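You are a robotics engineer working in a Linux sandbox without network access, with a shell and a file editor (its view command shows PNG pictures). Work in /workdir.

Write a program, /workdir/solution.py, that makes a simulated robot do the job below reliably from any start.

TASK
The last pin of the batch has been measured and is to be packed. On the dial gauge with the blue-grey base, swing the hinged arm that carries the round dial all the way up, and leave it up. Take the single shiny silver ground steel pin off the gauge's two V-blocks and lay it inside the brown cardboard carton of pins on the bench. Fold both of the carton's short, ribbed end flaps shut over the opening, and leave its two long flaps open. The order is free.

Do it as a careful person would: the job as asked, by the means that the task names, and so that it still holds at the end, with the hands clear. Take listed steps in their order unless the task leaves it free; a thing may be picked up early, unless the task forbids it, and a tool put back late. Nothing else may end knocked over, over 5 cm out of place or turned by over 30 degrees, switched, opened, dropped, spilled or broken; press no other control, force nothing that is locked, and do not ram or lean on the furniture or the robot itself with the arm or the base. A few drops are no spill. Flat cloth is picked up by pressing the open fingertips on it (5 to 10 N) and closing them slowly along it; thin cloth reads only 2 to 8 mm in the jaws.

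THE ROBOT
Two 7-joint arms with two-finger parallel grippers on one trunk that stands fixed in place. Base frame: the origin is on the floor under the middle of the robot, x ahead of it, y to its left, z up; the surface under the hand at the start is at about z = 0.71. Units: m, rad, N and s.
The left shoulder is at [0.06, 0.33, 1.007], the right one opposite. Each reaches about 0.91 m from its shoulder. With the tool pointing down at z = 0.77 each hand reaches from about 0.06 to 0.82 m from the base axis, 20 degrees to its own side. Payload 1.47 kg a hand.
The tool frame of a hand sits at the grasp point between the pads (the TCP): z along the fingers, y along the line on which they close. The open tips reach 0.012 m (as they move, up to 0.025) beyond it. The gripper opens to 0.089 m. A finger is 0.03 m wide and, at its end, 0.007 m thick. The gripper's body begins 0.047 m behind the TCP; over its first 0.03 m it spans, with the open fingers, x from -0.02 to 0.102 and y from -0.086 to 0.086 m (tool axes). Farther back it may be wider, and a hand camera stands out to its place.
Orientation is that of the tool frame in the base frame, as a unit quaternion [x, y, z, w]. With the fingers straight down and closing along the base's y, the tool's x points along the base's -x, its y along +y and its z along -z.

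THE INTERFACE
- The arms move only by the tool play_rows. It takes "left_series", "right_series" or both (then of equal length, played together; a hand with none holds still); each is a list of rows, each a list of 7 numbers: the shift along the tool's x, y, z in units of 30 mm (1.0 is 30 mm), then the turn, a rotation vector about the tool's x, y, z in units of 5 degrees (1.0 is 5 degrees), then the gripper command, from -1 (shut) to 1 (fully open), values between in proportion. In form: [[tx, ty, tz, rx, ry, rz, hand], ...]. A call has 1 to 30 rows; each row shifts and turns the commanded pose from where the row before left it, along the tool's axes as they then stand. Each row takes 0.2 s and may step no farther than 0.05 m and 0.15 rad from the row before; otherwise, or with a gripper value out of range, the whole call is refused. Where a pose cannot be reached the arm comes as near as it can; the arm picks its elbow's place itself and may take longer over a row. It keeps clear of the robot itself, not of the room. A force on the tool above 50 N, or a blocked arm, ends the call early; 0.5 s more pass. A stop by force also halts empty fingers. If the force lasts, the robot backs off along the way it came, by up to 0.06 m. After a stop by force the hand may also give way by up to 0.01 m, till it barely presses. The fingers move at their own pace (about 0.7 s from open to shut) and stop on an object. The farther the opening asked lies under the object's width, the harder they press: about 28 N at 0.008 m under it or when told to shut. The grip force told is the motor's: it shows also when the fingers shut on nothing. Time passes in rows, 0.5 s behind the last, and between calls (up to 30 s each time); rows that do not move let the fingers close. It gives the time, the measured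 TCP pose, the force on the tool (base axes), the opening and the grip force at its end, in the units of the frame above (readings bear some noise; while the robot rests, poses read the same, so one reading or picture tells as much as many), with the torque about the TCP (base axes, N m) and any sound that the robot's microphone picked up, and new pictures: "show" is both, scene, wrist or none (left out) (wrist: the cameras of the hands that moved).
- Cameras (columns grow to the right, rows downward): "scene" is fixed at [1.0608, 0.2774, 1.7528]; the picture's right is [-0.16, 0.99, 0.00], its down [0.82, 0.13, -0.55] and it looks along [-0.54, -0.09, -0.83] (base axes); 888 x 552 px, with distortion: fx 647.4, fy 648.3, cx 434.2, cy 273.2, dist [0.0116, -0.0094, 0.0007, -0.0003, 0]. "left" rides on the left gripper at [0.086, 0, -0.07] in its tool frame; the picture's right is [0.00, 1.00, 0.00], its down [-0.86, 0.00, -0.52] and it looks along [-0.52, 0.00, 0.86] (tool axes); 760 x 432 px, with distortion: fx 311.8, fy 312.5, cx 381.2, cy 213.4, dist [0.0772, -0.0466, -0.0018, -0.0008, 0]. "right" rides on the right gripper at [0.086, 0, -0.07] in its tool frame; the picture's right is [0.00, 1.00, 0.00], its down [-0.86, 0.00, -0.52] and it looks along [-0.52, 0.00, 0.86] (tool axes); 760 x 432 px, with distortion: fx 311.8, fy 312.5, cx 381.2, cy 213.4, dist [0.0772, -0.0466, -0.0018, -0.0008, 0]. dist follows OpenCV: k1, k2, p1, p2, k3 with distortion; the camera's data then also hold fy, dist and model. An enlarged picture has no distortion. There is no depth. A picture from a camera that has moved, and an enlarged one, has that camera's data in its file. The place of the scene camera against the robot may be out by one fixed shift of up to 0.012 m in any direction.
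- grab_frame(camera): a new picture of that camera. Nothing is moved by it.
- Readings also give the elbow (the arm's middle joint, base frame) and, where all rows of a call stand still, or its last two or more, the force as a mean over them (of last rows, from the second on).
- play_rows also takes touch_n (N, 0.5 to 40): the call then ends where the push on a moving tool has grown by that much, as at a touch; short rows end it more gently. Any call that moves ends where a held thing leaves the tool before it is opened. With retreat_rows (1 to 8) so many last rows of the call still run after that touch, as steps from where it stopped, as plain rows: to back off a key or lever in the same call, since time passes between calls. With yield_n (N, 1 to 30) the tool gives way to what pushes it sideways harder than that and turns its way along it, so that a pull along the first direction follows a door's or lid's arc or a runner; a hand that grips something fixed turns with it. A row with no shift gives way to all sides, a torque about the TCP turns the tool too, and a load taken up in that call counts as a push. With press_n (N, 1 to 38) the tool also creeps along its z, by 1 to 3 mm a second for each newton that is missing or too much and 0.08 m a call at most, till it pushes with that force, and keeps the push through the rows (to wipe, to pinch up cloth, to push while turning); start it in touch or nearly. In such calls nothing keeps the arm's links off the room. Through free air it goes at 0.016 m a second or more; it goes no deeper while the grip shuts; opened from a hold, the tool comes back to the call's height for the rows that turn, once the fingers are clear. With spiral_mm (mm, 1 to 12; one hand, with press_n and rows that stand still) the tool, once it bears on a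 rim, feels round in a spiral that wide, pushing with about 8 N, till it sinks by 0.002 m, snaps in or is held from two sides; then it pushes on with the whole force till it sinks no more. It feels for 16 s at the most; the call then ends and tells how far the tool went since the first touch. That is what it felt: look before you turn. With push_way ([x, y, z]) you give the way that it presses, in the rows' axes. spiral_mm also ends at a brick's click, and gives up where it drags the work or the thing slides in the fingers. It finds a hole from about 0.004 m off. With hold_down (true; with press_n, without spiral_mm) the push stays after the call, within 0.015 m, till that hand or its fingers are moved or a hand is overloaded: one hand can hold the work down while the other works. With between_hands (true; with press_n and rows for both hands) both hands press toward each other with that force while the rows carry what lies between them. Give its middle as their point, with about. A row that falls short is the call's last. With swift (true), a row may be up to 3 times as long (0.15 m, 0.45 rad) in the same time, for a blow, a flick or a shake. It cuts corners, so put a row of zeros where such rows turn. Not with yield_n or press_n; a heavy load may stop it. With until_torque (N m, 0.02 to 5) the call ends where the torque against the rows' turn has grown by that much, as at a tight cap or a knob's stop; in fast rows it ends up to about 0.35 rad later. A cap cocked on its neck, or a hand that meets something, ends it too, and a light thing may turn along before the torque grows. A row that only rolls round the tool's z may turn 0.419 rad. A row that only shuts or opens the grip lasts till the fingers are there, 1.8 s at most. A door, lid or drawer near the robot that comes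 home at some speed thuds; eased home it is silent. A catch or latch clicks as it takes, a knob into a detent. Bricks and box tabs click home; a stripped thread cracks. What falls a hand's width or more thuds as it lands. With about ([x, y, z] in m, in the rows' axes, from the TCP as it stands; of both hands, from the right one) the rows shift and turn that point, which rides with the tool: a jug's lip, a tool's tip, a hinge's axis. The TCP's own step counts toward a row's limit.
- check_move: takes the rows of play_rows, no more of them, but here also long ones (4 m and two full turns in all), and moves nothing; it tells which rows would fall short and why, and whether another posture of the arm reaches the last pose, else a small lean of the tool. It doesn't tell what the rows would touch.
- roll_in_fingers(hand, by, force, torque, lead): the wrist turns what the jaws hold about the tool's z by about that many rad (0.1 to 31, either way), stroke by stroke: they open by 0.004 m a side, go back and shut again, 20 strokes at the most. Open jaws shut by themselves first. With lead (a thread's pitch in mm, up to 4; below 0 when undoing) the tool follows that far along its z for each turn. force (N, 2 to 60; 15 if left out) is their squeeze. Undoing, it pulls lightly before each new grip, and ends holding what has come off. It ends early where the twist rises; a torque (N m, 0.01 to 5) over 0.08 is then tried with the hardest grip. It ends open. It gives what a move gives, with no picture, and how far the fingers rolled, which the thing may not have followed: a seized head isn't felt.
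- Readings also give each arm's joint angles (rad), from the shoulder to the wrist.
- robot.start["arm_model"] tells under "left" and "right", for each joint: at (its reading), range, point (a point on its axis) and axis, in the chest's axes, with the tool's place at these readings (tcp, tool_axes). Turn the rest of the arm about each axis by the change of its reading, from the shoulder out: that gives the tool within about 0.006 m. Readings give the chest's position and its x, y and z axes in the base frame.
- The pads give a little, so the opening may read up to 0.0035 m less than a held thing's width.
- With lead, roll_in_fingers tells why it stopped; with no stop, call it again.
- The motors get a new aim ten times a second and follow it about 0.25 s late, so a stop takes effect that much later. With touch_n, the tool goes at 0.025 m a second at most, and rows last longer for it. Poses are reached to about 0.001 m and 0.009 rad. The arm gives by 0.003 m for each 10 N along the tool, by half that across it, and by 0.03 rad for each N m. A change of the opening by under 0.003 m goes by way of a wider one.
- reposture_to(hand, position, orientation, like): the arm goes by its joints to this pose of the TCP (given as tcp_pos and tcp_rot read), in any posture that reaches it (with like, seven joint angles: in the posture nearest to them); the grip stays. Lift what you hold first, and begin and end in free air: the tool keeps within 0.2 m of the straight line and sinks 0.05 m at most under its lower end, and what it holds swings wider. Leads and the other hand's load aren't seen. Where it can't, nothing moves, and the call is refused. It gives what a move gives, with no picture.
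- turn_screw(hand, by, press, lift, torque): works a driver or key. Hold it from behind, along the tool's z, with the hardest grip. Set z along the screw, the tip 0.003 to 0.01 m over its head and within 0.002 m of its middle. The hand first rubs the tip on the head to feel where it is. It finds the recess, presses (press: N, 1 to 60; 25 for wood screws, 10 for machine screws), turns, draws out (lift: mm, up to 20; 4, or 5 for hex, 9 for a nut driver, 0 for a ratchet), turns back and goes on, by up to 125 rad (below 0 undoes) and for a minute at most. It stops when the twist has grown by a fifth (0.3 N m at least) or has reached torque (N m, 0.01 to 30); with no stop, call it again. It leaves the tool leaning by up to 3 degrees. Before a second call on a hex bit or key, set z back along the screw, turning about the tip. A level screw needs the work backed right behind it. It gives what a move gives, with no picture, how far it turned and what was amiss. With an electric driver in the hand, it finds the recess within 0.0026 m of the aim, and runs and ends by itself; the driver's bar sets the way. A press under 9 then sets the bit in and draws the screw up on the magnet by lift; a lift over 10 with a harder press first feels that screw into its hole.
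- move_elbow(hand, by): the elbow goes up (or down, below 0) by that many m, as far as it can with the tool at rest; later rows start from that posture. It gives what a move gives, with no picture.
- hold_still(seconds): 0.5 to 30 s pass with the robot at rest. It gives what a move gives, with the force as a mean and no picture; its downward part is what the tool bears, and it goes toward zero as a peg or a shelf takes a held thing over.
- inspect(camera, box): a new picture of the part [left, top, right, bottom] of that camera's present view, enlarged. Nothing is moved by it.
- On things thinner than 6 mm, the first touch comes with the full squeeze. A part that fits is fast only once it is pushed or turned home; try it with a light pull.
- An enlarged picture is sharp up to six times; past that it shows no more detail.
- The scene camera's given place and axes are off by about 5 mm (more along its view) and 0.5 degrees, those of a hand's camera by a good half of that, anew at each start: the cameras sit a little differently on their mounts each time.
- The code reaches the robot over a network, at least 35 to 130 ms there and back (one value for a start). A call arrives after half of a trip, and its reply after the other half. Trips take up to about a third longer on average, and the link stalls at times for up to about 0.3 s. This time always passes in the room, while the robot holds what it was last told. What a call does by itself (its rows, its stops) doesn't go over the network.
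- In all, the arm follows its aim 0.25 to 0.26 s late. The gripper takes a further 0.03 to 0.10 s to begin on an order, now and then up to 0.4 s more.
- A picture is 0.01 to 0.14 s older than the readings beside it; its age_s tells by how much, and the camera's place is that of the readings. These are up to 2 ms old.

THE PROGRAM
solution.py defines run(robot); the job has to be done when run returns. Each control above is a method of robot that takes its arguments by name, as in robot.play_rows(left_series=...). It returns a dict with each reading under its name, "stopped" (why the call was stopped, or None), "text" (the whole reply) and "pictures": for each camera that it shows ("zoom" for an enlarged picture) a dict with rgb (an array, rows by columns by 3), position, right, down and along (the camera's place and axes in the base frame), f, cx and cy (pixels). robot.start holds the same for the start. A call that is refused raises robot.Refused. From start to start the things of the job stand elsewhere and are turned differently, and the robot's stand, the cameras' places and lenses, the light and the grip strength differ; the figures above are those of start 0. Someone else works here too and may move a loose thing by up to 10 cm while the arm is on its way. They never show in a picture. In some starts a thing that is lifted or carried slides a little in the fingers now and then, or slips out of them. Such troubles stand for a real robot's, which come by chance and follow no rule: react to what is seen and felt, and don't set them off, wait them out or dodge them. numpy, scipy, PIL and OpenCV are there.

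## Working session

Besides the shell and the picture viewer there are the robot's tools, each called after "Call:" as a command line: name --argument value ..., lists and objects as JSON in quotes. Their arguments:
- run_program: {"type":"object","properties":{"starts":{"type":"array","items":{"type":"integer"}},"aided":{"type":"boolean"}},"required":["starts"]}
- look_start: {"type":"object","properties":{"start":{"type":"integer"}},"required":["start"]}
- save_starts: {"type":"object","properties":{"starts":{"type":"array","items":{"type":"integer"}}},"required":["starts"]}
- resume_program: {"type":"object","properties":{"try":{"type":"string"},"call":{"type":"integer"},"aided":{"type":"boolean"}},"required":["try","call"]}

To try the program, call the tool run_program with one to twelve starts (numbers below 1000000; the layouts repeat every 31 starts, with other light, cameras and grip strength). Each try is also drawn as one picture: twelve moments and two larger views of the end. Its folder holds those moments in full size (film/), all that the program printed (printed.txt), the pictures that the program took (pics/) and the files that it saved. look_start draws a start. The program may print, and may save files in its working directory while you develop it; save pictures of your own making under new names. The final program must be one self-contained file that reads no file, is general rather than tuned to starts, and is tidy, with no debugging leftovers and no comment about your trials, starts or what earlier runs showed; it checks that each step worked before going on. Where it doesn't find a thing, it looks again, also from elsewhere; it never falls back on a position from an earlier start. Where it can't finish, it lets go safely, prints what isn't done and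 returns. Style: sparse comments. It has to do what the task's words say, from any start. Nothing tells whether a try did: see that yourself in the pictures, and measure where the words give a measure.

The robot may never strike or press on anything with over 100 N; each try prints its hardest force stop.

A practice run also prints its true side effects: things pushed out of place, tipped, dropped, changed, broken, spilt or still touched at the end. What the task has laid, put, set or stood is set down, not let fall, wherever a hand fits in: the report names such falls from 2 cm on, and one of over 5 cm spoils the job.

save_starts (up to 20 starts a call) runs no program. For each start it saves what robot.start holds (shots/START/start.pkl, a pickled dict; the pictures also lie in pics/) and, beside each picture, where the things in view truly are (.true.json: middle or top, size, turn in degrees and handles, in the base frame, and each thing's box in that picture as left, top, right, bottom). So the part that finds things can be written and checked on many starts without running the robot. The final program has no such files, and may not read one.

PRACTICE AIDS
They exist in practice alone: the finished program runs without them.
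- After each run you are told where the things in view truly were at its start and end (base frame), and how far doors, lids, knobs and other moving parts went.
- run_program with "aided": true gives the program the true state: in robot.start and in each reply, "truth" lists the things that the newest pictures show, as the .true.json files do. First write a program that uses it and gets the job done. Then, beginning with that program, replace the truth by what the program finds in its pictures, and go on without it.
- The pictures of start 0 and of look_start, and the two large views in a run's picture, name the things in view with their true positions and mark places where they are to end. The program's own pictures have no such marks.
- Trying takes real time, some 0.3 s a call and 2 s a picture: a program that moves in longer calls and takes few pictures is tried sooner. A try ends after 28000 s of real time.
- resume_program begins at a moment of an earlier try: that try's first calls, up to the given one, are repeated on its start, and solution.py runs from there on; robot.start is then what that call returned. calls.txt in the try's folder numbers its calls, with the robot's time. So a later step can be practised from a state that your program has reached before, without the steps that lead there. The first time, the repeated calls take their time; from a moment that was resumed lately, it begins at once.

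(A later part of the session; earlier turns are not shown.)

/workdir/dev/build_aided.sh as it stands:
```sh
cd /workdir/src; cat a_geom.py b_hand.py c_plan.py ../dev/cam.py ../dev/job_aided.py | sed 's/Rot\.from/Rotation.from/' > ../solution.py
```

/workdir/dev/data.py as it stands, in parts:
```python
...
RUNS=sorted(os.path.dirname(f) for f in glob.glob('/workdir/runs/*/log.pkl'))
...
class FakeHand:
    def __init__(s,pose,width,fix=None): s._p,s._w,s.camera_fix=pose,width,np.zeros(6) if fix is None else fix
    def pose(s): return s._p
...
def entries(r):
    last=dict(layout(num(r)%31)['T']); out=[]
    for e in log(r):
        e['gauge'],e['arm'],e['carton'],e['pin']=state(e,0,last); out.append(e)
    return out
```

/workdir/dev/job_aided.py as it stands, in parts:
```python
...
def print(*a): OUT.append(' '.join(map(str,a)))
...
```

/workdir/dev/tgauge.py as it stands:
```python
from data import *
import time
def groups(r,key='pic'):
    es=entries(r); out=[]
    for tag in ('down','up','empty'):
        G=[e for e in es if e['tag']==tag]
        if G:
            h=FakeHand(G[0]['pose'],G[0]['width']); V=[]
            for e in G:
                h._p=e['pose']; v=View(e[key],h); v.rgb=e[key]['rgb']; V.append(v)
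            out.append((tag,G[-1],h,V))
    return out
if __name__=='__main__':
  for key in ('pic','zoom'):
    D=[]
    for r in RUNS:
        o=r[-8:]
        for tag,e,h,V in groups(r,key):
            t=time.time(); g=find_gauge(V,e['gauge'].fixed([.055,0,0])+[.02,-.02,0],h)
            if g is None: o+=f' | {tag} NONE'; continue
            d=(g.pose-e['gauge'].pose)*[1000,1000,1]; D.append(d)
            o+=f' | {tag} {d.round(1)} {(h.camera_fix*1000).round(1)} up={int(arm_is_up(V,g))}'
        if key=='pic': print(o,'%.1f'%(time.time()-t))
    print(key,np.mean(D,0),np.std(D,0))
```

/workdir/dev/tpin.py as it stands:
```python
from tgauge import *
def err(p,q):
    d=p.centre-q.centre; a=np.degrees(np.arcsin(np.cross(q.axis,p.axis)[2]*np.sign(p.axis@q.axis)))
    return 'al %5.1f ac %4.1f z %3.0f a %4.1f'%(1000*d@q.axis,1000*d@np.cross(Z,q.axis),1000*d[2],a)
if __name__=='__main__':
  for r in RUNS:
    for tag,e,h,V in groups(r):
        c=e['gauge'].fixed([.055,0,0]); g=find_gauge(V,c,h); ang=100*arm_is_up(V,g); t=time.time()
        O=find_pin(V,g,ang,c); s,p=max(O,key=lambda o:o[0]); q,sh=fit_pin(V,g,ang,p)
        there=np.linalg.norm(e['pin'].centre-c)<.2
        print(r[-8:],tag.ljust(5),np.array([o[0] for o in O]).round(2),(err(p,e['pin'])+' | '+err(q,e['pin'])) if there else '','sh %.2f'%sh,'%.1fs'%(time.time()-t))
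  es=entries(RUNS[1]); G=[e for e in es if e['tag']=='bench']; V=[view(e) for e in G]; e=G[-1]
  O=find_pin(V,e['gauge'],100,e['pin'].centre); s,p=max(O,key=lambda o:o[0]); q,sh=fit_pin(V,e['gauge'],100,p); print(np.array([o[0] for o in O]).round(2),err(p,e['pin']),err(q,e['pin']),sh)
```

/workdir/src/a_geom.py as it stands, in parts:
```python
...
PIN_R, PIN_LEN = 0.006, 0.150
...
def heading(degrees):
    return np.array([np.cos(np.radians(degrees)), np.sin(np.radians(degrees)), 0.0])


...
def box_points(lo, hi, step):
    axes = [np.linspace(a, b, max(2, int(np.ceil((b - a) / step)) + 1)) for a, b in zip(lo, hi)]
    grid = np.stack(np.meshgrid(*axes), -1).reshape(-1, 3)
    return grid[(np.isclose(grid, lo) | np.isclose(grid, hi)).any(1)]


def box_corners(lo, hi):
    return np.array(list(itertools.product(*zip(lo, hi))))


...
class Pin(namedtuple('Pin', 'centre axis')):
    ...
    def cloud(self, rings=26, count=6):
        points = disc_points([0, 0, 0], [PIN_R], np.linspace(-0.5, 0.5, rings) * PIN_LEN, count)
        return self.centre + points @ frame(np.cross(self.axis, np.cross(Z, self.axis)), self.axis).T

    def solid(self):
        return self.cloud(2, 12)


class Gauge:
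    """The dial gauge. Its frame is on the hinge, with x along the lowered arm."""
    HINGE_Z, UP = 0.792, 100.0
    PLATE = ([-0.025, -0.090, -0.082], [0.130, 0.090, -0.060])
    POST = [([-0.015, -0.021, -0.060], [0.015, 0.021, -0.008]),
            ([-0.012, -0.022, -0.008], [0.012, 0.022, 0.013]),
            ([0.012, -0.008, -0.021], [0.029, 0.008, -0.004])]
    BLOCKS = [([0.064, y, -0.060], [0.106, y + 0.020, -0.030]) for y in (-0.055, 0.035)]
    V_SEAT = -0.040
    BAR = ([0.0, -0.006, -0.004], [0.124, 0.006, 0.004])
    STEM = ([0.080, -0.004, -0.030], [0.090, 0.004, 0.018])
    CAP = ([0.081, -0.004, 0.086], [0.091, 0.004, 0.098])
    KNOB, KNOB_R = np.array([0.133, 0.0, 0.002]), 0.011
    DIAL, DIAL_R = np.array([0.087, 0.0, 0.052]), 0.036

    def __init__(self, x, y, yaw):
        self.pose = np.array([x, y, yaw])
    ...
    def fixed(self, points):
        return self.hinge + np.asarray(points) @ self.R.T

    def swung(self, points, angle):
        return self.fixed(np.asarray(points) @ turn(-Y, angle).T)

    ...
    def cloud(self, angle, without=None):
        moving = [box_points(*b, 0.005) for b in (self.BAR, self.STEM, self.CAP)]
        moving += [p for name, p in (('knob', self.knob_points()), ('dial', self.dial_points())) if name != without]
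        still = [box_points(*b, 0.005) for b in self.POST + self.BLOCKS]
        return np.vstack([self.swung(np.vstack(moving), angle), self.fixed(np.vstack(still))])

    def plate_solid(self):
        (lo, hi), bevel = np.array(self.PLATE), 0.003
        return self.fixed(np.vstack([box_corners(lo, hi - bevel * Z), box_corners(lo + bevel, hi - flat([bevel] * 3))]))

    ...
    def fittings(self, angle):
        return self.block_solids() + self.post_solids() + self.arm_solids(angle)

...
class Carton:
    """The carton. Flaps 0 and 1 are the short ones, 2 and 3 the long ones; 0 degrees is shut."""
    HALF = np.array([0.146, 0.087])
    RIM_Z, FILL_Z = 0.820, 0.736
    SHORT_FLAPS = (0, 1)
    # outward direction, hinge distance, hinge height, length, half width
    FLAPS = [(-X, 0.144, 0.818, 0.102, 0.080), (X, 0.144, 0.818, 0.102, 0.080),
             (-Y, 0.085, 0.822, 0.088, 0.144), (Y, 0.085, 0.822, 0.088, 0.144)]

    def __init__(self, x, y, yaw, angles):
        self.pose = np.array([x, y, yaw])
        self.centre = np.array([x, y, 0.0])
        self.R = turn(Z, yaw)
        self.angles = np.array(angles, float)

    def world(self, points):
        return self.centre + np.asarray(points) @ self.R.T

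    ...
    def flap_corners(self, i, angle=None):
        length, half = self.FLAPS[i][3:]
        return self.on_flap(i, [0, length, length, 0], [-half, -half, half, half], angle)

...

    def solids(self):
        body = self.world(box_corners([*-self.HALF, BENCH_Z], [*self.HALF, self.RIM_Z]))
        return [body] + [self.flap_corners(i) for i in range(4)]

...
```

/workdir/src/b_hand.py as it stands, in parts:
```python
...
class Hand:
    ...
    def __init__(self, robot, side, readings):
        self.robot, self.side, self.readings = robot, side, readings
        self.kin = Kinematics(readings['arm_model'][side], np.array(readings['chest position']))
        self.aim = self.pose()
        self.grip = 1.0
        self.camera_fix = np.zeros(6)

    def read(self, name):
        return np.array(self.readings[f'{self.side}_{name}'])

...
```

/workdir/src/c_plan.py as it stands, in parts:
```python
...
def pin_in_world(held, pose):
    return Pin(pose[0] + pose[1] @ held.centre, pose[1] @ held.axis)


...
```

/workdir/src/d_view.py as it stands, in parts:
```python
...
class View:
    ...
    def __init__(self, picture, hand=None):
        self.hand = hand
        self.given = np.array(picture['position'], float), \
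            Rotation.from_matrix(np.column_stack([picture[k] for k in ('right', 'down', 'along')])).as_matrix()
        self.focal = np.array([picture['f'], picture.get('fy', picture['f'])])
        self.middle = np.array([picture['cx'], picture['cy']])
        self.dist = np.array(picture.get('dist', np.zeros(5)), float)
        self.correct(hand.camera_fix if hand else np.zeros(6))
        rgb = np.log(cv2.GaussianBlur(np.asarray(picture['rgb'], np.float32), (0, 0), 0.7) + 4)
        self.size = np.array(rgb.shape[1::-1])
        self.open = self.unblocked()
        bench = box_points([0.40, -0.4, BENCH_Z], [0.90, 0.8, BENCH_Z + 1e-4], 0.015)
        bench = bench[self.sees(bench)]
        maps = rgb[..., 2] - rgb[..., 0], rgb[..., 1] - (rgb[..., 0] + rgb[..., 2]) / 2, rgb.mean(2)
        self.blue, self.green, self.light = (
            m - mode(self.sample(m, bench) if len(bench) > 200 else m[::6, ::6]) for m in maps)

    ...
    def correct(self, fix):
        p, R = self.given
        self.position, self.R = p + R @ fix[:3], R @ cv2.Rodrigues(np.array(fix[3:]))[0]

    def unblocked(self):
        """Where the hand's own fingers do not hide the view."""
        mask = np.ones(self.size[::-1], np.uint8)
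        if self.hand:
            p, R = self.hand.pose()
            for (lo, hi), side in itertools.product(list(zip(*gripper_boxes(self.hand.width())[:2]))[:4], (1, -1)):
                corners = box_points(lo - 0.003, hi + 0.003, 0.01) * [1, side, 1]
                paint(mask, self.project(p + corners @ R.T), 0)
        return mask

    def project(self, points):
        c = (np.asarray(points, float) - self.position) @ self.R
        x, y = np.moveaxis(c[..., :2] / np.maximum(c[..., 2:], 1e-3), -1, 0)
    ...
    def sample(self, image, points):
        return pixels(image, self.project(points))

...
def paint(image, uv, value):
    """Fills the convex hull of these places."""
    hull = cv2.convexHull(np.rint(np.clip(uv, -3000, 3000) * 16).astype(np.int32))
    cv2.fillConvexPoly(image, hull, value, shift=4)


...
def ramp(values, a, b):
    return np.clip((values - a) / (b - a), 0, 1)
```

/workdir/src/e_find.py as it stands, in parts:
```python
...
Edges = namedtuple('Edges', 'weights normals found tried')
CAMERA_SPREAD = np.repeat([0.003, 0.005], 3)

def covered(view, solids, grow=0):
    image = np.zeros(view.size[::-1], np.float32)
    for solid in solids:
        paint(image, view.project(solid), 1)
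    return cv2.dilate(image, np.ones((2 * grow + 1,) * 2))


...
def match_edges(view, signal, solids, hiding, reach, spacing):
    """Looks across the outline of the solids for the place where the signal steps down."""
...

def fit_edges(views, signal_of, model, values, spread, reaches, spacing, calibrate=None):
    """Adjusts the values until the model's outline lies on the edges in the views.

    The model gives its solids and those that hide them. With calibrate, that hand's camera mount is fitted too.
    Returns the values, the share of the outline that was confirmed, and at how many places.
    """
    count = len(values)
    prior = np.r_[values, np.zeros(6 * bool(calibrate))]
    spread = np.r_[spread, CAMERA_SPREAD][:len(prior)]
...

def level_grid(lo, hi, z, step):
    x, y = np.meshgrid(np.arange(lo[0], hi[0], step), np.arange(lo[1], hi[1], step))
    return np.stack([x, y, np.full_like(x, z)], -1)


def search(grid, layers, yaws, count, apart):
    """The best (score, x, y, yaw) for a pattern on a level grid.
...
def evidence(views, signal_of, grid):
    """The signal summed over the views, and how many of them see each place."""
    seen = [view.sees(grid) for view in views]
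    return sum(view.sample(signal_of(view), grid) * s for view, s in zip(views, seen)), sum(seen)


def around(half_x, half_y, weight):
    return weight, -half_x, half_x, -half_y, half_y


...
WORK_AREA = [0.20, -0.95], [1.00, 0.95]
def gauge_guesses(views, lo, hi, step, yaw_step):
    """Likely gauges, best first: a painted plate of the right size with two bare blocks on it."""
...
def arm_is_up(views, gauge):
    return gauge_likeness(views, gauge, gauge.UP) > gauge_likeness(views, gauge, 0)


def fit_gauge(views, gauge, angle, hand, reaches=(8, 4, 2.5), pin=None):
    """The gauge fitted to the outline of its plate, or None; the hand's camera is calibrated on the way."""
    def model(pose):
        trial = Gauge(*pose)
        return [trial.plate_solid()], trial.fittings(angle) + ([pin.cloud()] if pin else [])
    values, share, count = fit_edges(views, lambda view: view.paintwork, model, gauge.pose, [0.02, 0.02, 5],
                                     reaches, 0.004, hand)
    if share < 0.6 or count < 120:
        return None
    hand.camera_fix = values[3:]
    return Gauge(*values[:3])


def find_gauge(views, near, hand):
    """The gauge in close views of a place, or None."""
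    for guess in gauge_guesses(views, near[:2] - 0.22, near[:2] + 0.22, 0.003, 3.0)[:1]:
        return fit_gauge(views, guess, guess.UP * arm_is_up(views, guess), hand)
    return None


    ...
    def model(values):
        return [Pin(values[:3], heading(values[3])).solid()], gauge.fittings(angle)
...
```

```bash
cd /workdir/src; python3 - <<'E'
s=open('a_geom.py').read()
s=s.replace('''    FLAPS = [(-X, 0.144, 0.818, 0.102, 0.080), (X, 0.144, 0.818, 0.102, 0.080),
             (-Y, 0.085, 0.822, 0.088, 0.144), (Y, 0.085, 0.822, 0.088, 0.144)]
''','''    FLAPS = [(-X, 0.145, 0.818, 0.101, 0.082), (X, 0.145, 0.818, 0.101, 0.082),
             (-Y, 0.086, 0.822, 0.084, 0.146), (Y, 0.086, 0.822, 0.089, 0.146)]
    OPEN = (170, 178, 136, 99)
''').replace("HALF = np.array([0.146, 0.087])","HALF = np.array([0.146, 0.088])")
s=s.replace('''    def solids(self):
        body''','''    def level(self, z):
        return self.world(box_corners([*(0.005 - self.HALF), z], [*(self.HALF - 0.005), z]))

    def solids(self):
        body''')
s=s.replace('''        still = [box_points(*b, 0.005) for b in self.POST + self.BLOCKS]
        return np.vstack([self.swung(np.vstack(moving), angle), self.fixed(np.vstack(still))])
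''','''        blocks = np.vstack([box_points(*b, 0.005) for b in self.BLOCKS])
        blocks[:, 2] = np.minimum(blocks[:, 2], self.V_SEAT - 0.0025 + np.abs(blocks[:, 0] - blocks[:, 0].mean()))
        still = [blocks] + [box_points(*b, 0.005) for b in self.POST]
        return np.vstack([self.swung(np.vstack(moving), angle), self.fixed(np.vstack(still))])
''').replace("V_SEAT = -0.040","V_SEAT = -0.0405")
open('a_geom.py','w').write(s)

s=open('e_find.py').read()
a=s.index('def fit_edges'); b=s.index('def level_grid')
s=s[:a]+'''def fit_edges(views, signal_of, model, values, spread, reaches, spacing):
    """Adjusts the values until the model's outline lies on the edges in the views.

    The model gives its solids and those that hide them. A hand camera that is not calibrated yet is fitted too.
    """
    count, hands = len(values), {view.hand for view in views}
    hand = next(iter(hands))
    mount = len(hands) == 1 and hand is not None and hand.camera_fix is None
    prior = np.r_[values, np.zeros(6 * mount)]
    spread = np.r_[spread, CAMERA_SPREAD][:len(prior)]

    def misses(x):
        now = prior + x * spread
        corners = np.vstack(model(now[:count])[0])
        for view in views * mount:
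            view.correct(now[count:])
        return np.concatenate([((view.project(e.weights @ corners) - e.found) * e.normals).sum(1)
                               for view, e in zip(views, edges)])

    def costs(x):
        miss = misses(x)
        return np.r_[np.sign(miss) * np.sqrt(np.log1p((miss / max(reach / 4, 0.8)) ** 2)), x]

    x = np.zeros(len(prior))
    for view in views * mount:
        view.correct(x[count:])
    for reach in reaches:
        solids, hiding = model((prior + x * spread)[:count])
        edges = [match_edges(view, signal_of(view), solids, hiding, reach, spacing) for view in views]
        x = least_squares(costs, x, x_scale='jac', max_nfev=12).x
    confirmed = (np.abs(misses(x)) < 0.6 * reaches[-1]).sum()
    now = prior + x * spread
    return Fit(now[:count], now[count:] if mount else None, confirmed / max(sum(e.tried for e in edges), 60))


'''+s[b:]
s=s.replace("CAMERA_SPREAD = ","Fit = namedtuple('Fit', 'values camera_fix share')\nCAMERA_SPREAD = ")
a=s.index('def fit_gauge')
s=s[:a]+'''def find_gauge(views, near):
    """The gauge in one hand's close views of a place, or None. This also calibrates that hand's camera."""
    for guess in gauge_guesses(views, near[:2] - 0.22, near[:2] + 0.22, 0.003, 3.0)[:1]:
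        angle = guess.UP * arm_is_up(views, guess)
        fit = fit_edges(views, lambda view: view.paintwork,
                        lambda pose: ([Gauge(*pose).plate_solid()], Gauge(*pose).fittings(angle)),
                        guess.pose, [0.02, 0.02, 5], (8, 4, 2.5), 0.004)
        if fit.share > 0.5:
            if fit.camera_fix is not None and len(views) > 2:
                views[0].hand.camera_fix = fit.camera_fix
            return Gauge(*fit.values)
    return None


def pin_maps(view, gauge, hiding):
    """How much each pixel looks like the pin's brown ends, like its bright middle, and like anything bare."""
    free = view.open * (1 - covered(view, hiding, 1))
    plate = covered(view, [gauge.plate_solid()])
    bench = (1 - cv2.dilate(plate, np.ones((5, 5)))) * (np.abs(view.blue) < 0.1) + 1e-3
    tint = view.blue - cv2.blur(np.float32(bench * np.clip(view.blue, -0.1, 0.1)), (61, 61)) / cv2.blur(np.float32(bench), (61, 61))
    brown = ramp(tint, -0.035, -0.10) * ramp(tint, -0.50, -0.36) * ramp(np.abs(view.green), 0.10, 0.06)
    bare = np.maximum(brown, cv2.erode(plate, np.ones((3, 3))) * ramp(view.blue, 0.15, 0.05))
    bright = ramp(view.light - cv2.blur(view.light, (31, 31)), 0.05, 0.25) * (1 - brown)
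    return [np.float32(free * m) for m in ((brown + bare) / 2 - 0.35, np.maximum(bare - brown / 2, bright) - 0.35, bare)]


def find_pin(views, gauge, hiding, near, extent, heights):
    """The pin near a place, its axis at one of these heights; or None."""
    maps, options = [pin_maps(view, gauge, hiding) for view in views], []
    weight, half = 1 / (0.65 * 0.008 * PIN_LEN * len(views)), PIN_LEN / 2
    patterns = ([around(half, 0.004, weight), around(0.023, 0.004, -weight)], [around(0.023, 0.004, weight)],
                [around(half + 0.012, 0.014, -0.4 * weight), around(half + 0.002, 0.008, 0.4 * weight)])
    for z in heights:
        grid = level_grid(near[:2] - extent, near[:2] + extent, z, 0.002)
        layers = [(sum(view.sample(m[k], grid) for view, m in zip(views, maps)), p) for k, p in enumerate(patterns)]
        options.append((*search(grid, layers, np.arange(0, 180, 2.0), 1, 0)[0], z))
    score, x, y, yaw, z = max(options)

    def pin_at(v):
        return Pin(np.array(v[:3]), heading(v[3]) * np.cos(v[4]) + Z * np.sin(v[4]))

    def fit(freedom):
        return fit_edges(views, lambda view: -view.blue / 0.2, lambda v: ([pin_at(v).solid()], hiding),
                         [x, y, z, yaw, 0], [0.005, 0.005, 0.01 * freedom, 3, 0.15 * freedom], (5, 3, 2.5), 0.002)
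    best = fit(0.001)
    if len(views) > 1:
        leaning = fit(1)
        if leaning.share > best.share + 0.08:
            best = leaning
    find_pin.debug = score, best.share
    return pin_at(best.values) if score > 0.2 and best.share > 0.35 else None


def fit_carton(views, carton, reaches=(16, 8, 4), slack=3):
    """The carton fitted to its outline, and the share of the outline that was confirmed."""
    fit = fit_edges(views, lambda view: view.card, lambda v: (Carton(*v[:3], v[3:]).solids(), []),
                    np.r_[carton.pose, carton.angles], [0.03, 0.03, 10] + [slack] * 4, reaches, 0.008)
    return Carton(*fit.values[:3], fit.values[3:]), fit.share


def find_carton(views, angles):
    """The best fit for a carton with its flaps at about these angles anywhere on the bench."""
    grid = level_grid(*WORK_AREA, 0.83, 0.01)
    card, seen = evidence(views, lambda view: view.card, grid)
    back, front = (0.145 + 0.1 * np.clip(-np.cos(np.radians(a)), 0, 1) for a in angles[:2])
    body = [(12, -back, front, -0.08, 0.08), around(0.146, 0.115, 12), around(0.146, 0.08, -12)]
    clear = [(-8, -back - 0.06, front + 0.06, -0.17, 0.17), (8, -back, front, -0.08, 0.08),
             around(0.146, 0.17, 8), around(0.146, 0.08, -8)]
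    places = search(grid, [(card - 0.4 * seen, body), (card - 0.2 * seen, clear)], np.arange(0, 360, 6.0), 2, 0.1)
    return max((fit_carton(views, Carton(x, y, yaw + flip, angles), (24, 12, 6, 4), 1)
                for _, x, y, yaw in places for flip in (0, 180)), key=lambda f: f[1])


def flap_angle(views, carton, i):
    """The angle at which a short flap best accounts for card outside the carton or over the striped pins in it."""
    angles = np.arange(0, 190, 3.0)
    scores = np.zeros(len(angles))
    body, *flaps = carton.solids()
    del flaps[i]
    for view in views:
        free = view.open * (1 - covered(view, flaps, 2))
        outside = 1 - covered(view, [body], 2)
        pins = covered(view, [carton.level(carton.FILL_Z)]) * covered(view, [carton.level(carton.RIM_Z)])
        smooth = ramp(cv2.morphologyEx(view.light, cv2.MORPH_OPEN, np.ones((11, 11))), -0.6, -0.25)
        gain = free * (outside * (view.card - 0.4) + pins * (smooth - 0.5))
        scores += [(gain * covered(view, [carton.flap_corners(i, a)])).sum() for a in angles]
    return angles[np.argmax(scores)]


def pin_lies_in(views, carton):
    """Whether a pin lies lengthwise across the stripes that the others make."""
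    grid = level_grid(0.012 - carton.HALF, carton.HALF - 0.012, carton.FILL_Z + PIN_R, 0.002)
    scores = []
    for view in views:
        unbroken = ramp(cv2.erode(view.sample(view.light, carton.world(grid)), np.ones((1, 8))), -0.7, -0.2)
        pattern = [around(0.07, 0.003, 1190), around(0.07, 0.016, -600), around(0.07, 0.009, 600)]
        scores.append(search(grid, [(unbroken, pattern)], np.arange(-40, 41, 2.0), 1, 0)[0][0])
    pin_lies_in.debug = scores
    return max(scores) > 0.35
'''
open('e_find.py','w').write(s)
s=open('d_view.py').read()
s=s.replace("self.correct(hand.camera_fix if hand else np.zeros(6))","self.correct(np.zeros(6) if hand is None or hand.camera_fix is None else hand.camera_fix)")
s=s.replace('''paint(mask, self.project(p + corners @ R.T), 0)
''','''paint(mask, self.project(p + corners @ R.T), 0)
            if self.hand.held:
                paint(mask, self.project(pin_in_world(self.hand.held, (p, R)).cloud()), 0)
                mask = cv2.erode(mask, np.ones((9, 9)))
''')
open('d_view.py','w').write(s)
s=open('b_hand.py').read()
s=s.replace("self.camera_fix = np.zeros(6)","self.held = self.camera_fix = None")
open('b_hand.py','w').write(s)
s=open('../dev/data.py').read()
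s=s.replace("s._p,s._w,s.camera_fix=pose,width,np.zeros(6) if fix is None else fix","s._p,s._w,s.camera_fix,s.held=pose,width,fix,(Pin(np.array([0,0,.02]),X) if .009<width<.015 else None)")
open('../dev/data.py','w').write(s)
E
cd ../dev; cat > tcarton.py <<'E'
from tgauge import *
from tpin import err
def cd(C,c):
    d=C.pose-c.pose; return '%5.1f %5.1f %5.1f'%(*(1000*d[:2]),(d[2]+180)%360-180)
for r in RUNS:
    tag,e,h,V=groups(r)[0]; g=find_gauge(V,e['gauge'].fixed([.055,0,0])); side=e['side']; print(r[-11:])
    for e in entries(r):
        if e['tag'] in('packed','prefold','folded','carton','prelay','carry'):
            v=view(e,fix=h.camera_fix if e['side']==side else None); c=e['carton']
            C,q=fit_carton([v],Carton(*(c.pose+[.008,-.008,2]),c.angles))
            o=f"  {e['tag'][:6]:6s} {e['side'][0]} q{q:.2f} {cd(C,c)} {(C.angles-c.angles).round()}"
            if e['tag'] in('carton','packed','folded'):
                D,q=find_carton([v],c.angles); o+=f' | q{q:.2f} {cd(D,c)} flaps {flap_angle([v],C,0):.0f} {flap_angle([v],C,1):.0f}'
                if e['tag']!='folded': pin_lies_in([v],C); o+=' pin %.2f'%pin_lies_in.debug[0]
            if len(sys.argv)<2 or e['tag'] in sys.argv: print(o)
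E
python3 tcarton.py | cut -c1-120 | head -75
```

```text
/007_start1
  carton r q0.87   0.2  -1.7   0.0 [ 0. -2. -1.  0.] | q0.85  -0.7  -2.2   0.1 flaps 171 180 pin 0.00
  carry  l q0.94   0.5   1.2   0.2 [-1. -0. -2. -0.]
  prelay l q0.38  -2.2 -13.1  -0.5 [ 0. -0.  0. -0.]
  packed l q0.94  -0.2   1.0   0.1 [ 0. -1. -2. -0.] | q0.94  -0.3   1.1   0.1 flaps 171 177 pin 0.95
  prefol r q0.81   1.8  -2.6  -0.4 [-1. -2. -0. -0.]
  folded r q0.92  -0.1  -1.0  -0.2 [-0. -3.  1. -0.] | q0.91  -0.7  -1.2  -0.2 flaps 3 180
  prefol l q0.01   2.0  -5.8   0.8 [ 0. -0.  0.  0.]
  folded r q0.91  -1.8   1.3   0.3 [-0. -0.  1. -3.] | q0.94  -1.6   0.9   0.3 flaps 3 3
007_start21
  carton r q0.86  -1.7   0.4   0.4 [ 2. -2. -1.  1.] | q0.85  -2.2   1.3   0.4 flaps 174 171 pin 0.10
  prelay l q0.73   1.2  -0.3   0.5 [-0.  0.  2.  0.]
  carry  l q0.91  -1.5  -1.2  -0.1 [ 1. -2. -2.  1.]
  prelay l q0.00   8.0  -8.0   2.0 [0. 0. 0. 0.]
  packed l q0.92  -0.8  -0.3  -0.0 [-0. -2. -1.  1.] | q0.93  -0.6  -0.3  -0.0 flaps 171 171 pin 0.97
  prefol l q0.74  -1.7  -0.1   0.4 [-3.  0.  0.  1.]
  folded r q0.91  -1.5   0.3   0.5 [-0. -2. -2.  0.] | q0.92  -2.3   0.7   0.5 flaps 0 171
  prefol r q0.08  10.8  12.7   0.1 [ 0.  0.  0. -0.]
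  folded r q0.88  -4.7  -5.1   0.2 [-0. -0. -5.  0.] | q0.74 -38.2 -11.1 -178.9 flaps 6 0
/008_start2
  carton r q0.87  -4.8   3.9   0.3 [ 2. -1. -1.  1.] | q0.87  -4.3   4.8   0.3 flaps 177 180 pin 0.03
  carry  l q0.98   0.2   1.4   0.3 [ 2. -2. -1.  0.]
  prelay l q0.00   8.0  -8.0   2.0 [0. 0. 0. 0.]
  packed l q0.99   0.8   1.4   0.3 [ 3. -4. -0. -0.] | q0.99   0.6   1.3   0.3 flaps 174 171 pin 0.98
  prefol l q0.89   1.9   1.9   0.6 [-3.  0.  0. -1.]
  folded r q0.91  -3.6   2.6   0.3 [-0. -1. -2.  1.] | q0.91  -3.4   3.2   0.3 flaps 0 174
  prefol r q0.87   1.4   0.5  -0.3 [-0. -2. -2. -2.]
  folded r q0.89  -5.6   2.2   0.2 [-0.  0. -2.  1.] | q0.88  -4.3   2.9   0.3 flaps 6 0
008_start30
  carton r q0.95  -0.6  -2.8   0.2 [ 0. -1. -1.  0.] | q0.95  -1.3  -3.1   0.2 flaps 162 177 pin 0.00
  carry  l q0.95  -0.4  -1.2   0.0 [-0. -1. -1.  1.]
  prelay l q0.39  -2.8 -11.3  -0.9 [ 0.  0.  0. -4.]
  packed l q0.92  -0.5  -0.4  -0.0 [-0. -1. -1. -0.] | q0.92  -0.5  -0.3  -0.0 flaps 171 177 pin 1.00
  prefol r q0.97   0.4   1.8   0.0 [ 1.  0.  2. -0.]
  folded r q0.04   4.6  -9.7  -0.0 [-0.  0.  0. -0.] | q0.00 307.0 -612.0  59.2 flaps 0 69
  prefol l q0.91   0.1   0.7  -0.2 [ 0. -2. -1. -0.]
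  folded r q0.98  -2.7  -0.8   0.5 [-0. -0. -0. -3.] | q0.98  -2.3  -0.7   0.4 flaps 0 0
/008_start4
  carton r q0.90   2.6   3.1  -0.0 [ 2.  0. -2. -1.] | q0.88   3.0   2.3  -0.0 flaps 171 180 pin 0.00
  carry  l q1.00   0.7  -0.9   0.3 [-0. -2. -1.  1.]
  prelay l q0.40   1.6 -14.7  -0.8 [ 0.  0.  0. -2.]
  packed l q0.99   0.4  -1.0   0.3 [ 1. -3. -1.  0.] | q0.99   0.4  -0.9   0.3 flaps 171 177 pin 0.99
  prefol r q0.96   1.9   5.4  -0.2 [-1.  0. -1.  1.]
  folded r q0.94   2.2   1.6  -0.4 [-0.  0.  1. -2.] | q0.94   2.6   2.6  -0.3 flaps 0 177
  prefol l q0.95   0.6   1.3   0.3 [-0. -3.  2. -1.]
  folded r q0.95   2.6   1.5  -0.3 [ 0.  0. -0. -2.] | q0.96   2.8   1.4  -0.4 flaps 3 0
/008_start9
  carton r q0.94  -5.4  -1.9  -0.5 [-0.  1.  1. -1.] | q0.16 -142.8   1.3  39.2 flaps 132 177 pin 0.03
  carry  r q0.90  -5.2  -2.6  -0.5 [-0.  1.  1. -1.]
  prelay r q0.02   8.0  -0.8  -0.1 [0. 0. 0. 0.]
  packed r q0.94  -5.5  -1.6  -0.4 [-0.  1.  1. -1.] | q0.20 -146.3   1.5  40.7 flaps 144 180 pin 0.99
  prefol r q0.00   8.0  -8.0   2.0 [0. 0. 0. 0.]
  folded r q0.89  -2.7  -1.5  -0.4 [-0.  1. -2. -1.] | q0.87  -5.1  -0.4  -0.4 flaps 15 180
  prefol r q0.93  -2.8  -5.6  -0.6 [-0. -1.  1. -1.]
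  folded r q0.86  -6.1  -1.9  -0.6 [-0.  0.  1. -1.] | q0.62  44.1  20.6  90.2 flaps 27 0
009_start10
  carton r q0.87   5.0   4.2   0.1 [-0. -3. -4. -1.] | q0.79   1.0   3.8  -0.0 flaps 156 168 pin 0.13
  carry  l q0.88  -1.7   0.8   0.1 [-3. -4.  0.  1.]
  prelay l q0.02   8.7  -2.2   0.2 [ 0. -0.  0.  0.]
  packed l q0.85  -2.5   1.6   0.4 [ 1. -2. -2.  2.] | q0.20  12.5  32.0 -171.1 flaps 171 177 pin 0.93
  prefol r q0.85  -2.9  -1.2   0.2 [-4. -1. -6.  0.]
  folded r q0.83   5.0   3.2  -0.0 [ 0. -3. -4. -2.] | q0.82   6.1   2.9  -0.0 flaps 0 171
  prefol l q0.00   8.0  -8.0   2.0 [0. 0. 0. 0.]
  folded r q0.86   5.3   3.0   0.1 [ 0. -0. -3. -4.] | q0.49  -0.2  18.4  90.2 flaps 3 0
009_start20
  carton r q0.87  -4.3   3.2   0.4 [ 1. -1. -1.  1.] | q0.88  -3.9   4.1   0.4 flaps 177 177 pin 0.00
  carry  l q0.92   0.3   1.8   0.2 [ 3. -1. -1.  0.]
  prelay l q0.19   3.5  -6.9   0.1 [ 0.  0. -2. -6.]
  packed l q0.93   0.6   1.6   0.1 [ 3. -2.  0.  0.] | q0.94   0.5   1.4   0.0 flaps 174 177 pin 0.97
  prefol l q0.89   0.5   1.7   0.2 [-2.  0.  1. -0.]
  folded r q0.88  -2.9   1.8   0.4 [ 0. -1. -1.  1.] | q0.88  -2.7   2.4   0.4 flaps 0 174
  prefol r q0.87   0.7  -2.9  -0.2 [ 0. -2. -2. -2.]
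  folded r q0.89  -5.3   0.7   0.3 [-0. -0. -2.  1.] | q0.88  -3.8   1.4   0.3 flaps 6 0
009_start24
  carton r q0.85  -2.1   1.1   0.2 [ 3. -1. -1.  1.] | q0.85  -1.5   2.3   0.2 flaps 171 171 pin 0.00
```

```bash
cd /workdir; ls; wc -l src/* dev/*; cat src/a_geom.py
```

```text
dev
pics
runs
shots
solution.py
src
start0
tab.py
  269 src/a_geom.py
  159 src/b_hand.py
  239 src/c_plan.py
   90 src/d_view.py
  260 src/e_find.py
   13 dev/NOTES.md
   51 dev/base0.py
   16 dev/base1.py
    1 dev/build_aided.sh
   17 dev/cam.py
   44 dev/data.py
   16 dev/dv.py
   13 dev/e1.py
   20 dev/e2.py
   31 dev/e3.py
  109 dev/job_aided.py
   36 dev/kin.py
   16 dev/lay.py
   14 dev/mont.py
   18 dev/t.py
   15 dev/tcarton.py
    7 dev/tcoarse.py
   15 dev/tfold.py
   24 dev/tgauge.py
   13 dev/tpin.py
   24 dev/tplan.py
 1530 total
"""Raise the dial gauge's arm, lay the ground pin in the carton and fold its short flaps."""
import functools
import itertools
from collections import namedtuple

import cv2
import numpy as np
from scipy.optimize import least_squares, minimize
from scipy.spatial.transform import Rotation

X, Y, Z = np.eye(3)
BENCH_Z = 0.710
TRAVEL_Z = 1.00
PIN_R, PIN_LEN = 0.006, 0.150


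class Trouble(Exception):
    """A step did not work; the job looks again and retries it."""


# ---------------------------------------------------------------- geometry

def unit(v):
    v = np.asarray(v, float)
    return v / np.linalg.norm(v, axis=-1, keepdims=True)


def turn(axis, degrees):
    return cv2.Rodrigues(unit(axis) * np.radians(degrees))[0]


def rotvec(R):
    return Rotation.from_matrix(R).as_rotvec()


def frame(z, x):
    z = unit(z)
    x = unit(x - z * np.dot(x, z))
    return np.column_stack([x, np.cross(z, x), z])


def flat(v):
    return np.asarray(v) * [1, 1, 0]


def heading(degrees):
    return np.array([np.cos(np.radians(degrees)), np.sin(np.radians(degrees)), 0.0])


def blend(a, b, t):
    return a[0] + t * (b[0] - a[0]), a[1] @ cv2.Rodrigues(t * rotvec(a[1].T @ b[1]))[0]


def subdivide(way, step, angle):
    out = [way[0]]
    for a, b in zip(way, way[1:]):
        n = max(np.linalg.norm(b[0] - a[0]) / step, np.linalg.norm(rotvec(a[1].T @ b[1])) / angle)
        n = max(1, int(np.ceil(n)))
        out += [blend(a, b, (i + 1) / n) for i in range(n)]
    return out


def box_points(lo, hi, step):
    axes = [np.linspace(a, b, max(2, int(np.ceil((b - a) / step)) + 1)) for a, b in zip(lo, hi)]
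    grid = np.stack(np.meshgrid(*axes), -1).reshape(-1, 3)
    return grid[(np.isclose(grid, lo) | np.isclose(grid, hi)).any(1)]


def box_corners(lo, hi):
    return np.array(list(itertools.product(*zip(lo, hi))))


def disc_points(centre, radii, offsets, count):
    """Rings about the x axis."""
    return np.array([np.add(centre, [x, r * np.cos(a), r * np.sin(a)]) for x in offsets for r in radii
                     for a in np.linspace(0, 2 * np.pi, count, endpoint=False)])


def box_distance(points, lo, hi):
    d = np.maximum(lo - points, points - hi)
    return np.linalg.norm(np.maximum(d, 0), axis=-1) + np.minimum(d.max(-1), 0)


# ---------------------------------------------------------------- the things of the job

class Pin(namedtuple('Pin', 'centre axis')):
    def line(self, count=31):
        return self.centre + np.linspace(-0.5, 0.5, count)[:, None] * PIN_LEN * self.axis

    def cloud(self, rings=26, count=6):
        points = disc_points([0, 0, 0], [PIN_R], np.linspace(-0.5, 0.5, rings) * PIN_LEN, count)
        return self.centre + points @ frame(np.cross(self.axis, np.cross(Z, self.axis)), self.axis).T

    def solid(self):
        return self.cloud(2, 12)


class Gauge:
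    """The dial gauge. Its frame is on the hinge, with x along the lowered arm."""
    HINGE_Z, UP = 0.792, 100.0
    PLATE = ([-0.025, -0.090, -0.082], [0.130, 0.090, -0.060])
    POST = [([-0.015, -0.021, -0.060], [0.015, 0.021, -0.008]),
            ([-0.012, -0.022, -0.008], [0.012, 0.022, 0.013]),
            ([0.012, -0.008, -0.021], [0.029, 0.008, -0.004])]
    BLOCKS = [([0.064, y, -0.060], [0.106, y + 0.020, -0.030]) for y in (-0.055, 0.035)]
    V_SEAT = -0.0405
    BAR = ([0.0, -0.006, -0.004], [0.124, 0.006, 0.004])
    STEM = ([0.080, -0.004, -0.030], [0.090, 0.004, 0.018])
    CAP = ([0.081, -0.004, 0.086], [0.091, 0.004, 0.098])
    KNOB, KNOB_R = np.array([0.133, 0.0, 0.002]), 0.011
    DIAL, DIAL_R = np.array([0.087, 0.0, 0.052]), 0.036

    def __init__(self, x, y, yaw):
        self.pose = np.array([x, y, yaw])
        self.hinge = np.array([x, y, self.HINGE_Z])
        self.R = turn(Z, yaw)

    def fixed(self, points):
        return self.hinge + np.asarray(points) @ self.R.T

    def swung(self, points, angle):
        return self.fixed(np.asarray(points) @ turn(-Y, angle).T)

    def local(self, points):
        return (points - self.hinge) @ self.R

    def on_plate(self, point, margin=0.0):
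        p, (lo, hi) = self.local(point)[:2], np.array(self.PLATE)[:, :2]
        return bool(((p > lo + margin) & (p < hi - margin)).all())

    def knob_points(self):
        r = self.KNOB_R
        return np.vstack([disc_points(self.KNOB, [np.sqrt(r * r - x * x)], [x], 12) for x in np.linspace(-r, r, 7)])

    def dial_points(self):
        return np.vstack([disc_points(self.DIAL, [self.DIAL_R], np.linspace(-0.012, 0.012, 5), 40),
                          disc_points(self.DIAL, [0.009, 0.018, 0.027], [-0.012, 0.012], 20)])

    def cloud(self, angle, without=None):
        moving = [box_points(*b, 0.005) for b in (self.BAR, self.STEM, self.CAP)]
        moving += [p for name, p in (('knob', self.knob_points()), ('dial', self.dial_points())) if name != without]
        blocks = np.vstack([box_points(*b, 0.005) for b in self.BLOCKS])
        blocks[:, 2] = np.minimum(blocks[:, 2], self.V_SEAT - 0.0025 + np.abs(blocks[:, 0] - blocks[:, 0].mean()))
        still = [blocks] + [box_points(*b, 0.005) for b in self.POST]
        return np.vstack([self.swung(np.vstack(moving), angle), self.fixed(np.vstack(still))])

    def plate_solid(self):
        (lo, hi), bevel = np.array(self.PLATE), 0.003
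        return self.fixed(np.vstack([box_corners(lo, hi - bevel * Z), box_corners(lo + bevel, hi - flat([bevel] * 3))]))

    def block_solids(self):
        return [self.fixed(box_corners(*b)) for b in self.BLOCKS]

    def post_solids(self):
        return [self.fixed(box_corners(*b)) for b in self.POST]

    def arm_solids(self, angle):
        parts = [box_corners(*b) for b in (self.BAR, self.STEM, self.CAP)] + [self.knob_points(), self.dial_points()]
        return [self.swung(p, angle) for p in parts]

    def fittings(self, angle):
        return self.block_solids() + self.post_solids() + self.arm_solids(angle)

    def plate_cloud(self):
        lo, hi = self.PLATE
        return self.fixed(box_points([lo[0], lo[1], hi[2] - 1e-4], hi, 0.006))


class Carton:
    """The carton. Flaps 0 and 1 are the short ones, 2 and 3 the long ones; 0 degrees is shut."""
    HALF = np.array([0.146, 0.088])
    RIM_Z, FILL_Z = 0.820, 0.736
    SHORT_FLAPS = (0, 1)
    # outward direction, hinge distance, hinge height, length, half width
    FLAPS = [(-X, 0.145, 0.818, 0.101, 0.082), (X, 0.145, 0.818, 0.101, 0.082),
             (-Y, 0.086, 0.822, 0.084, 0.146), (Y, 0.086, 0.822, 0.089, 0.146)]
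    OPEN = (170, 178, 136, 99)

    def __init__(self, x, y, yaw, angles):
        self.pose = np.array([x, y, yaw])
        self.centre = np.array([x, y, 0.0])
        self.R = turn(Z, yaw)
        self.angles = np.array(angles, float)

    def world(self, points):
        return self.centre + np.asarray(points) @ self.R.T

    def local(self, points):
        return (points - self.centre) @ self.R

    def on_flap(self, i, radius, side=0.0, angle=None):
        out, distance, height = self.FLAPS[i][:3]
        a = np.radians(self.angles[i] if angle is None else angle)
        radius, side = np.asarray(radius)[..., None], np.asarray(side)[..., None]
        return self.world(out * distance + Z * height + radius * (Z * np.sin(a) - out * np.cos(a))
                          + side * np.cross(Z, out))

    def flap_corners(self, i, angle=None):
        length, half = self.FLAPS[i][3:]
        return self.on_flap(i, [0, length, length, 0], [-half, -half, half, half], angle)

    def flap_cloud(self, i, step=0.011):
        length, half = self.FLAPS[i][3:]
        r, s = np.meshgrid(np.linspace(0, length, int(length / step)), np.linspace(-half, half, int(2 * half / step)))
        return self.on_flap(i, r.ravel(), s.ravel())

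    def cloud(self, without=None):
        parts = [self.flap_cloud(i) for i in range(4) if i != without]
        for half in (self.HALF, self.HALF - 0.005):
            p = box_points([*-half, BENCH_Z], [*half, self.RIM_Z], 0.012)
            parts.append(self.world(p[np.isclose(np.abs(p[:, :2]), half).any(1)]))
        return np.vstack(parts)

    def level(self, z):
        return self.world(box_corners([*(0.005 - self.HALF), z], [*(self.HALF - 0.005), z]))

    def solids(self):
        body = self.world(box_corners([*-self.HALF, BENCH_Z], [*self.HALF, self.RIM_Z]))
        return [body] + [self.flap_corners(i) for i in range(4)]

    def holds(self, point):
        p = self.local(point)
        return bool((np.abs(p[:2]) < self.HALF).all() and p[2] < self.RIM_Z)


# ---------------------------------------------------------------- the gripper's shape

def tip_reach(opening):
    """How far the fingertips stand out beyond the TCP."""
    return 0.025 - 0.05 * (1 - np.sqrt(1 - ((opening / 2 - 0.011) / 0.05) ** 2))


def trunk_cloud():
    """The robot's own mast, arm bases and mounting plate."""
    boxes = [([-0.03, -0.03, 0.74], [0.03, 0.03, 1.3]), ([0.10, -0.45, 0.72], [0.17, 0.45, 0.75])]
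    boxes += [([0.0, y - 0.07, 0.74], [0.13, y + 0.07, 1.08]) for y in (-0.33, 0.33)]
    return np.vstack([box_points(*b, 0.03) for b in boxes])


def gripper_boxes(opening):
    """Boxes over (x, |y|, z) of the tool frame, and the extra room that each should have."""
    w, t = opening / 2, tip_reach(opening)
    parts = np.array([
        (-0.016, 0.016, w, w + 0.007, t - 0.042, t, 0.0),
        (-0.010, 0.010, w, w + 0.013, t - 0.045, t - 0.011, 0.0),
        (-0.015, 0.015, w, w + 0.020, -0.050, t - 0.042, 0.001),
        (-0.009, 0.009, w, w + 0.034, -0.060, t - 0.052, 0.001),
        (-0.008, 0.008, w, min(w + 0.053, 0.088), -0.090, t - 0.062, 0.002),
        (-0.025, 0.032, -1, 0.053, -0.090, -0.047, 0.002),
        (-0.038, 0.038, -1, 0.053, -0.195, -0.090, 0.003),
        (-0.058, -0.030, -1, 0.019, -0.123, -0.083, 0.002),
        (0.035, 0.080, -1, 0.008, -0.130, -0.088, 0.003),
        (0.072, 0.110, -1, 0.020, -0.102, -0.065, 0.003),
        (-0.060, 0.060, -1, 0.060, -0.320, -0.195, 0.010)])
    return parts[:, 0:6:2], parts[:, 1:6:2], parts[:, 6]


def clearance(cloud, poses, opening, cap=0.03):
    """Least gap between the gripper at these poses and a cloud of points, up to cap."""
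    lo, hi, room = gripper_boxes(opening)
    least = cap
    for p, R in poses:
        local = (cloud - p) @ R
        local[:, 1] = np.abs(local[:, 1])
        local = local[((local > lo.min(0) - cap) & (local < hi.max(0) + cap)).all(1)]
        if len(local):
            least = min(least, (box_distance(local[:, None], lo, hi) - room).min())
    return least
```

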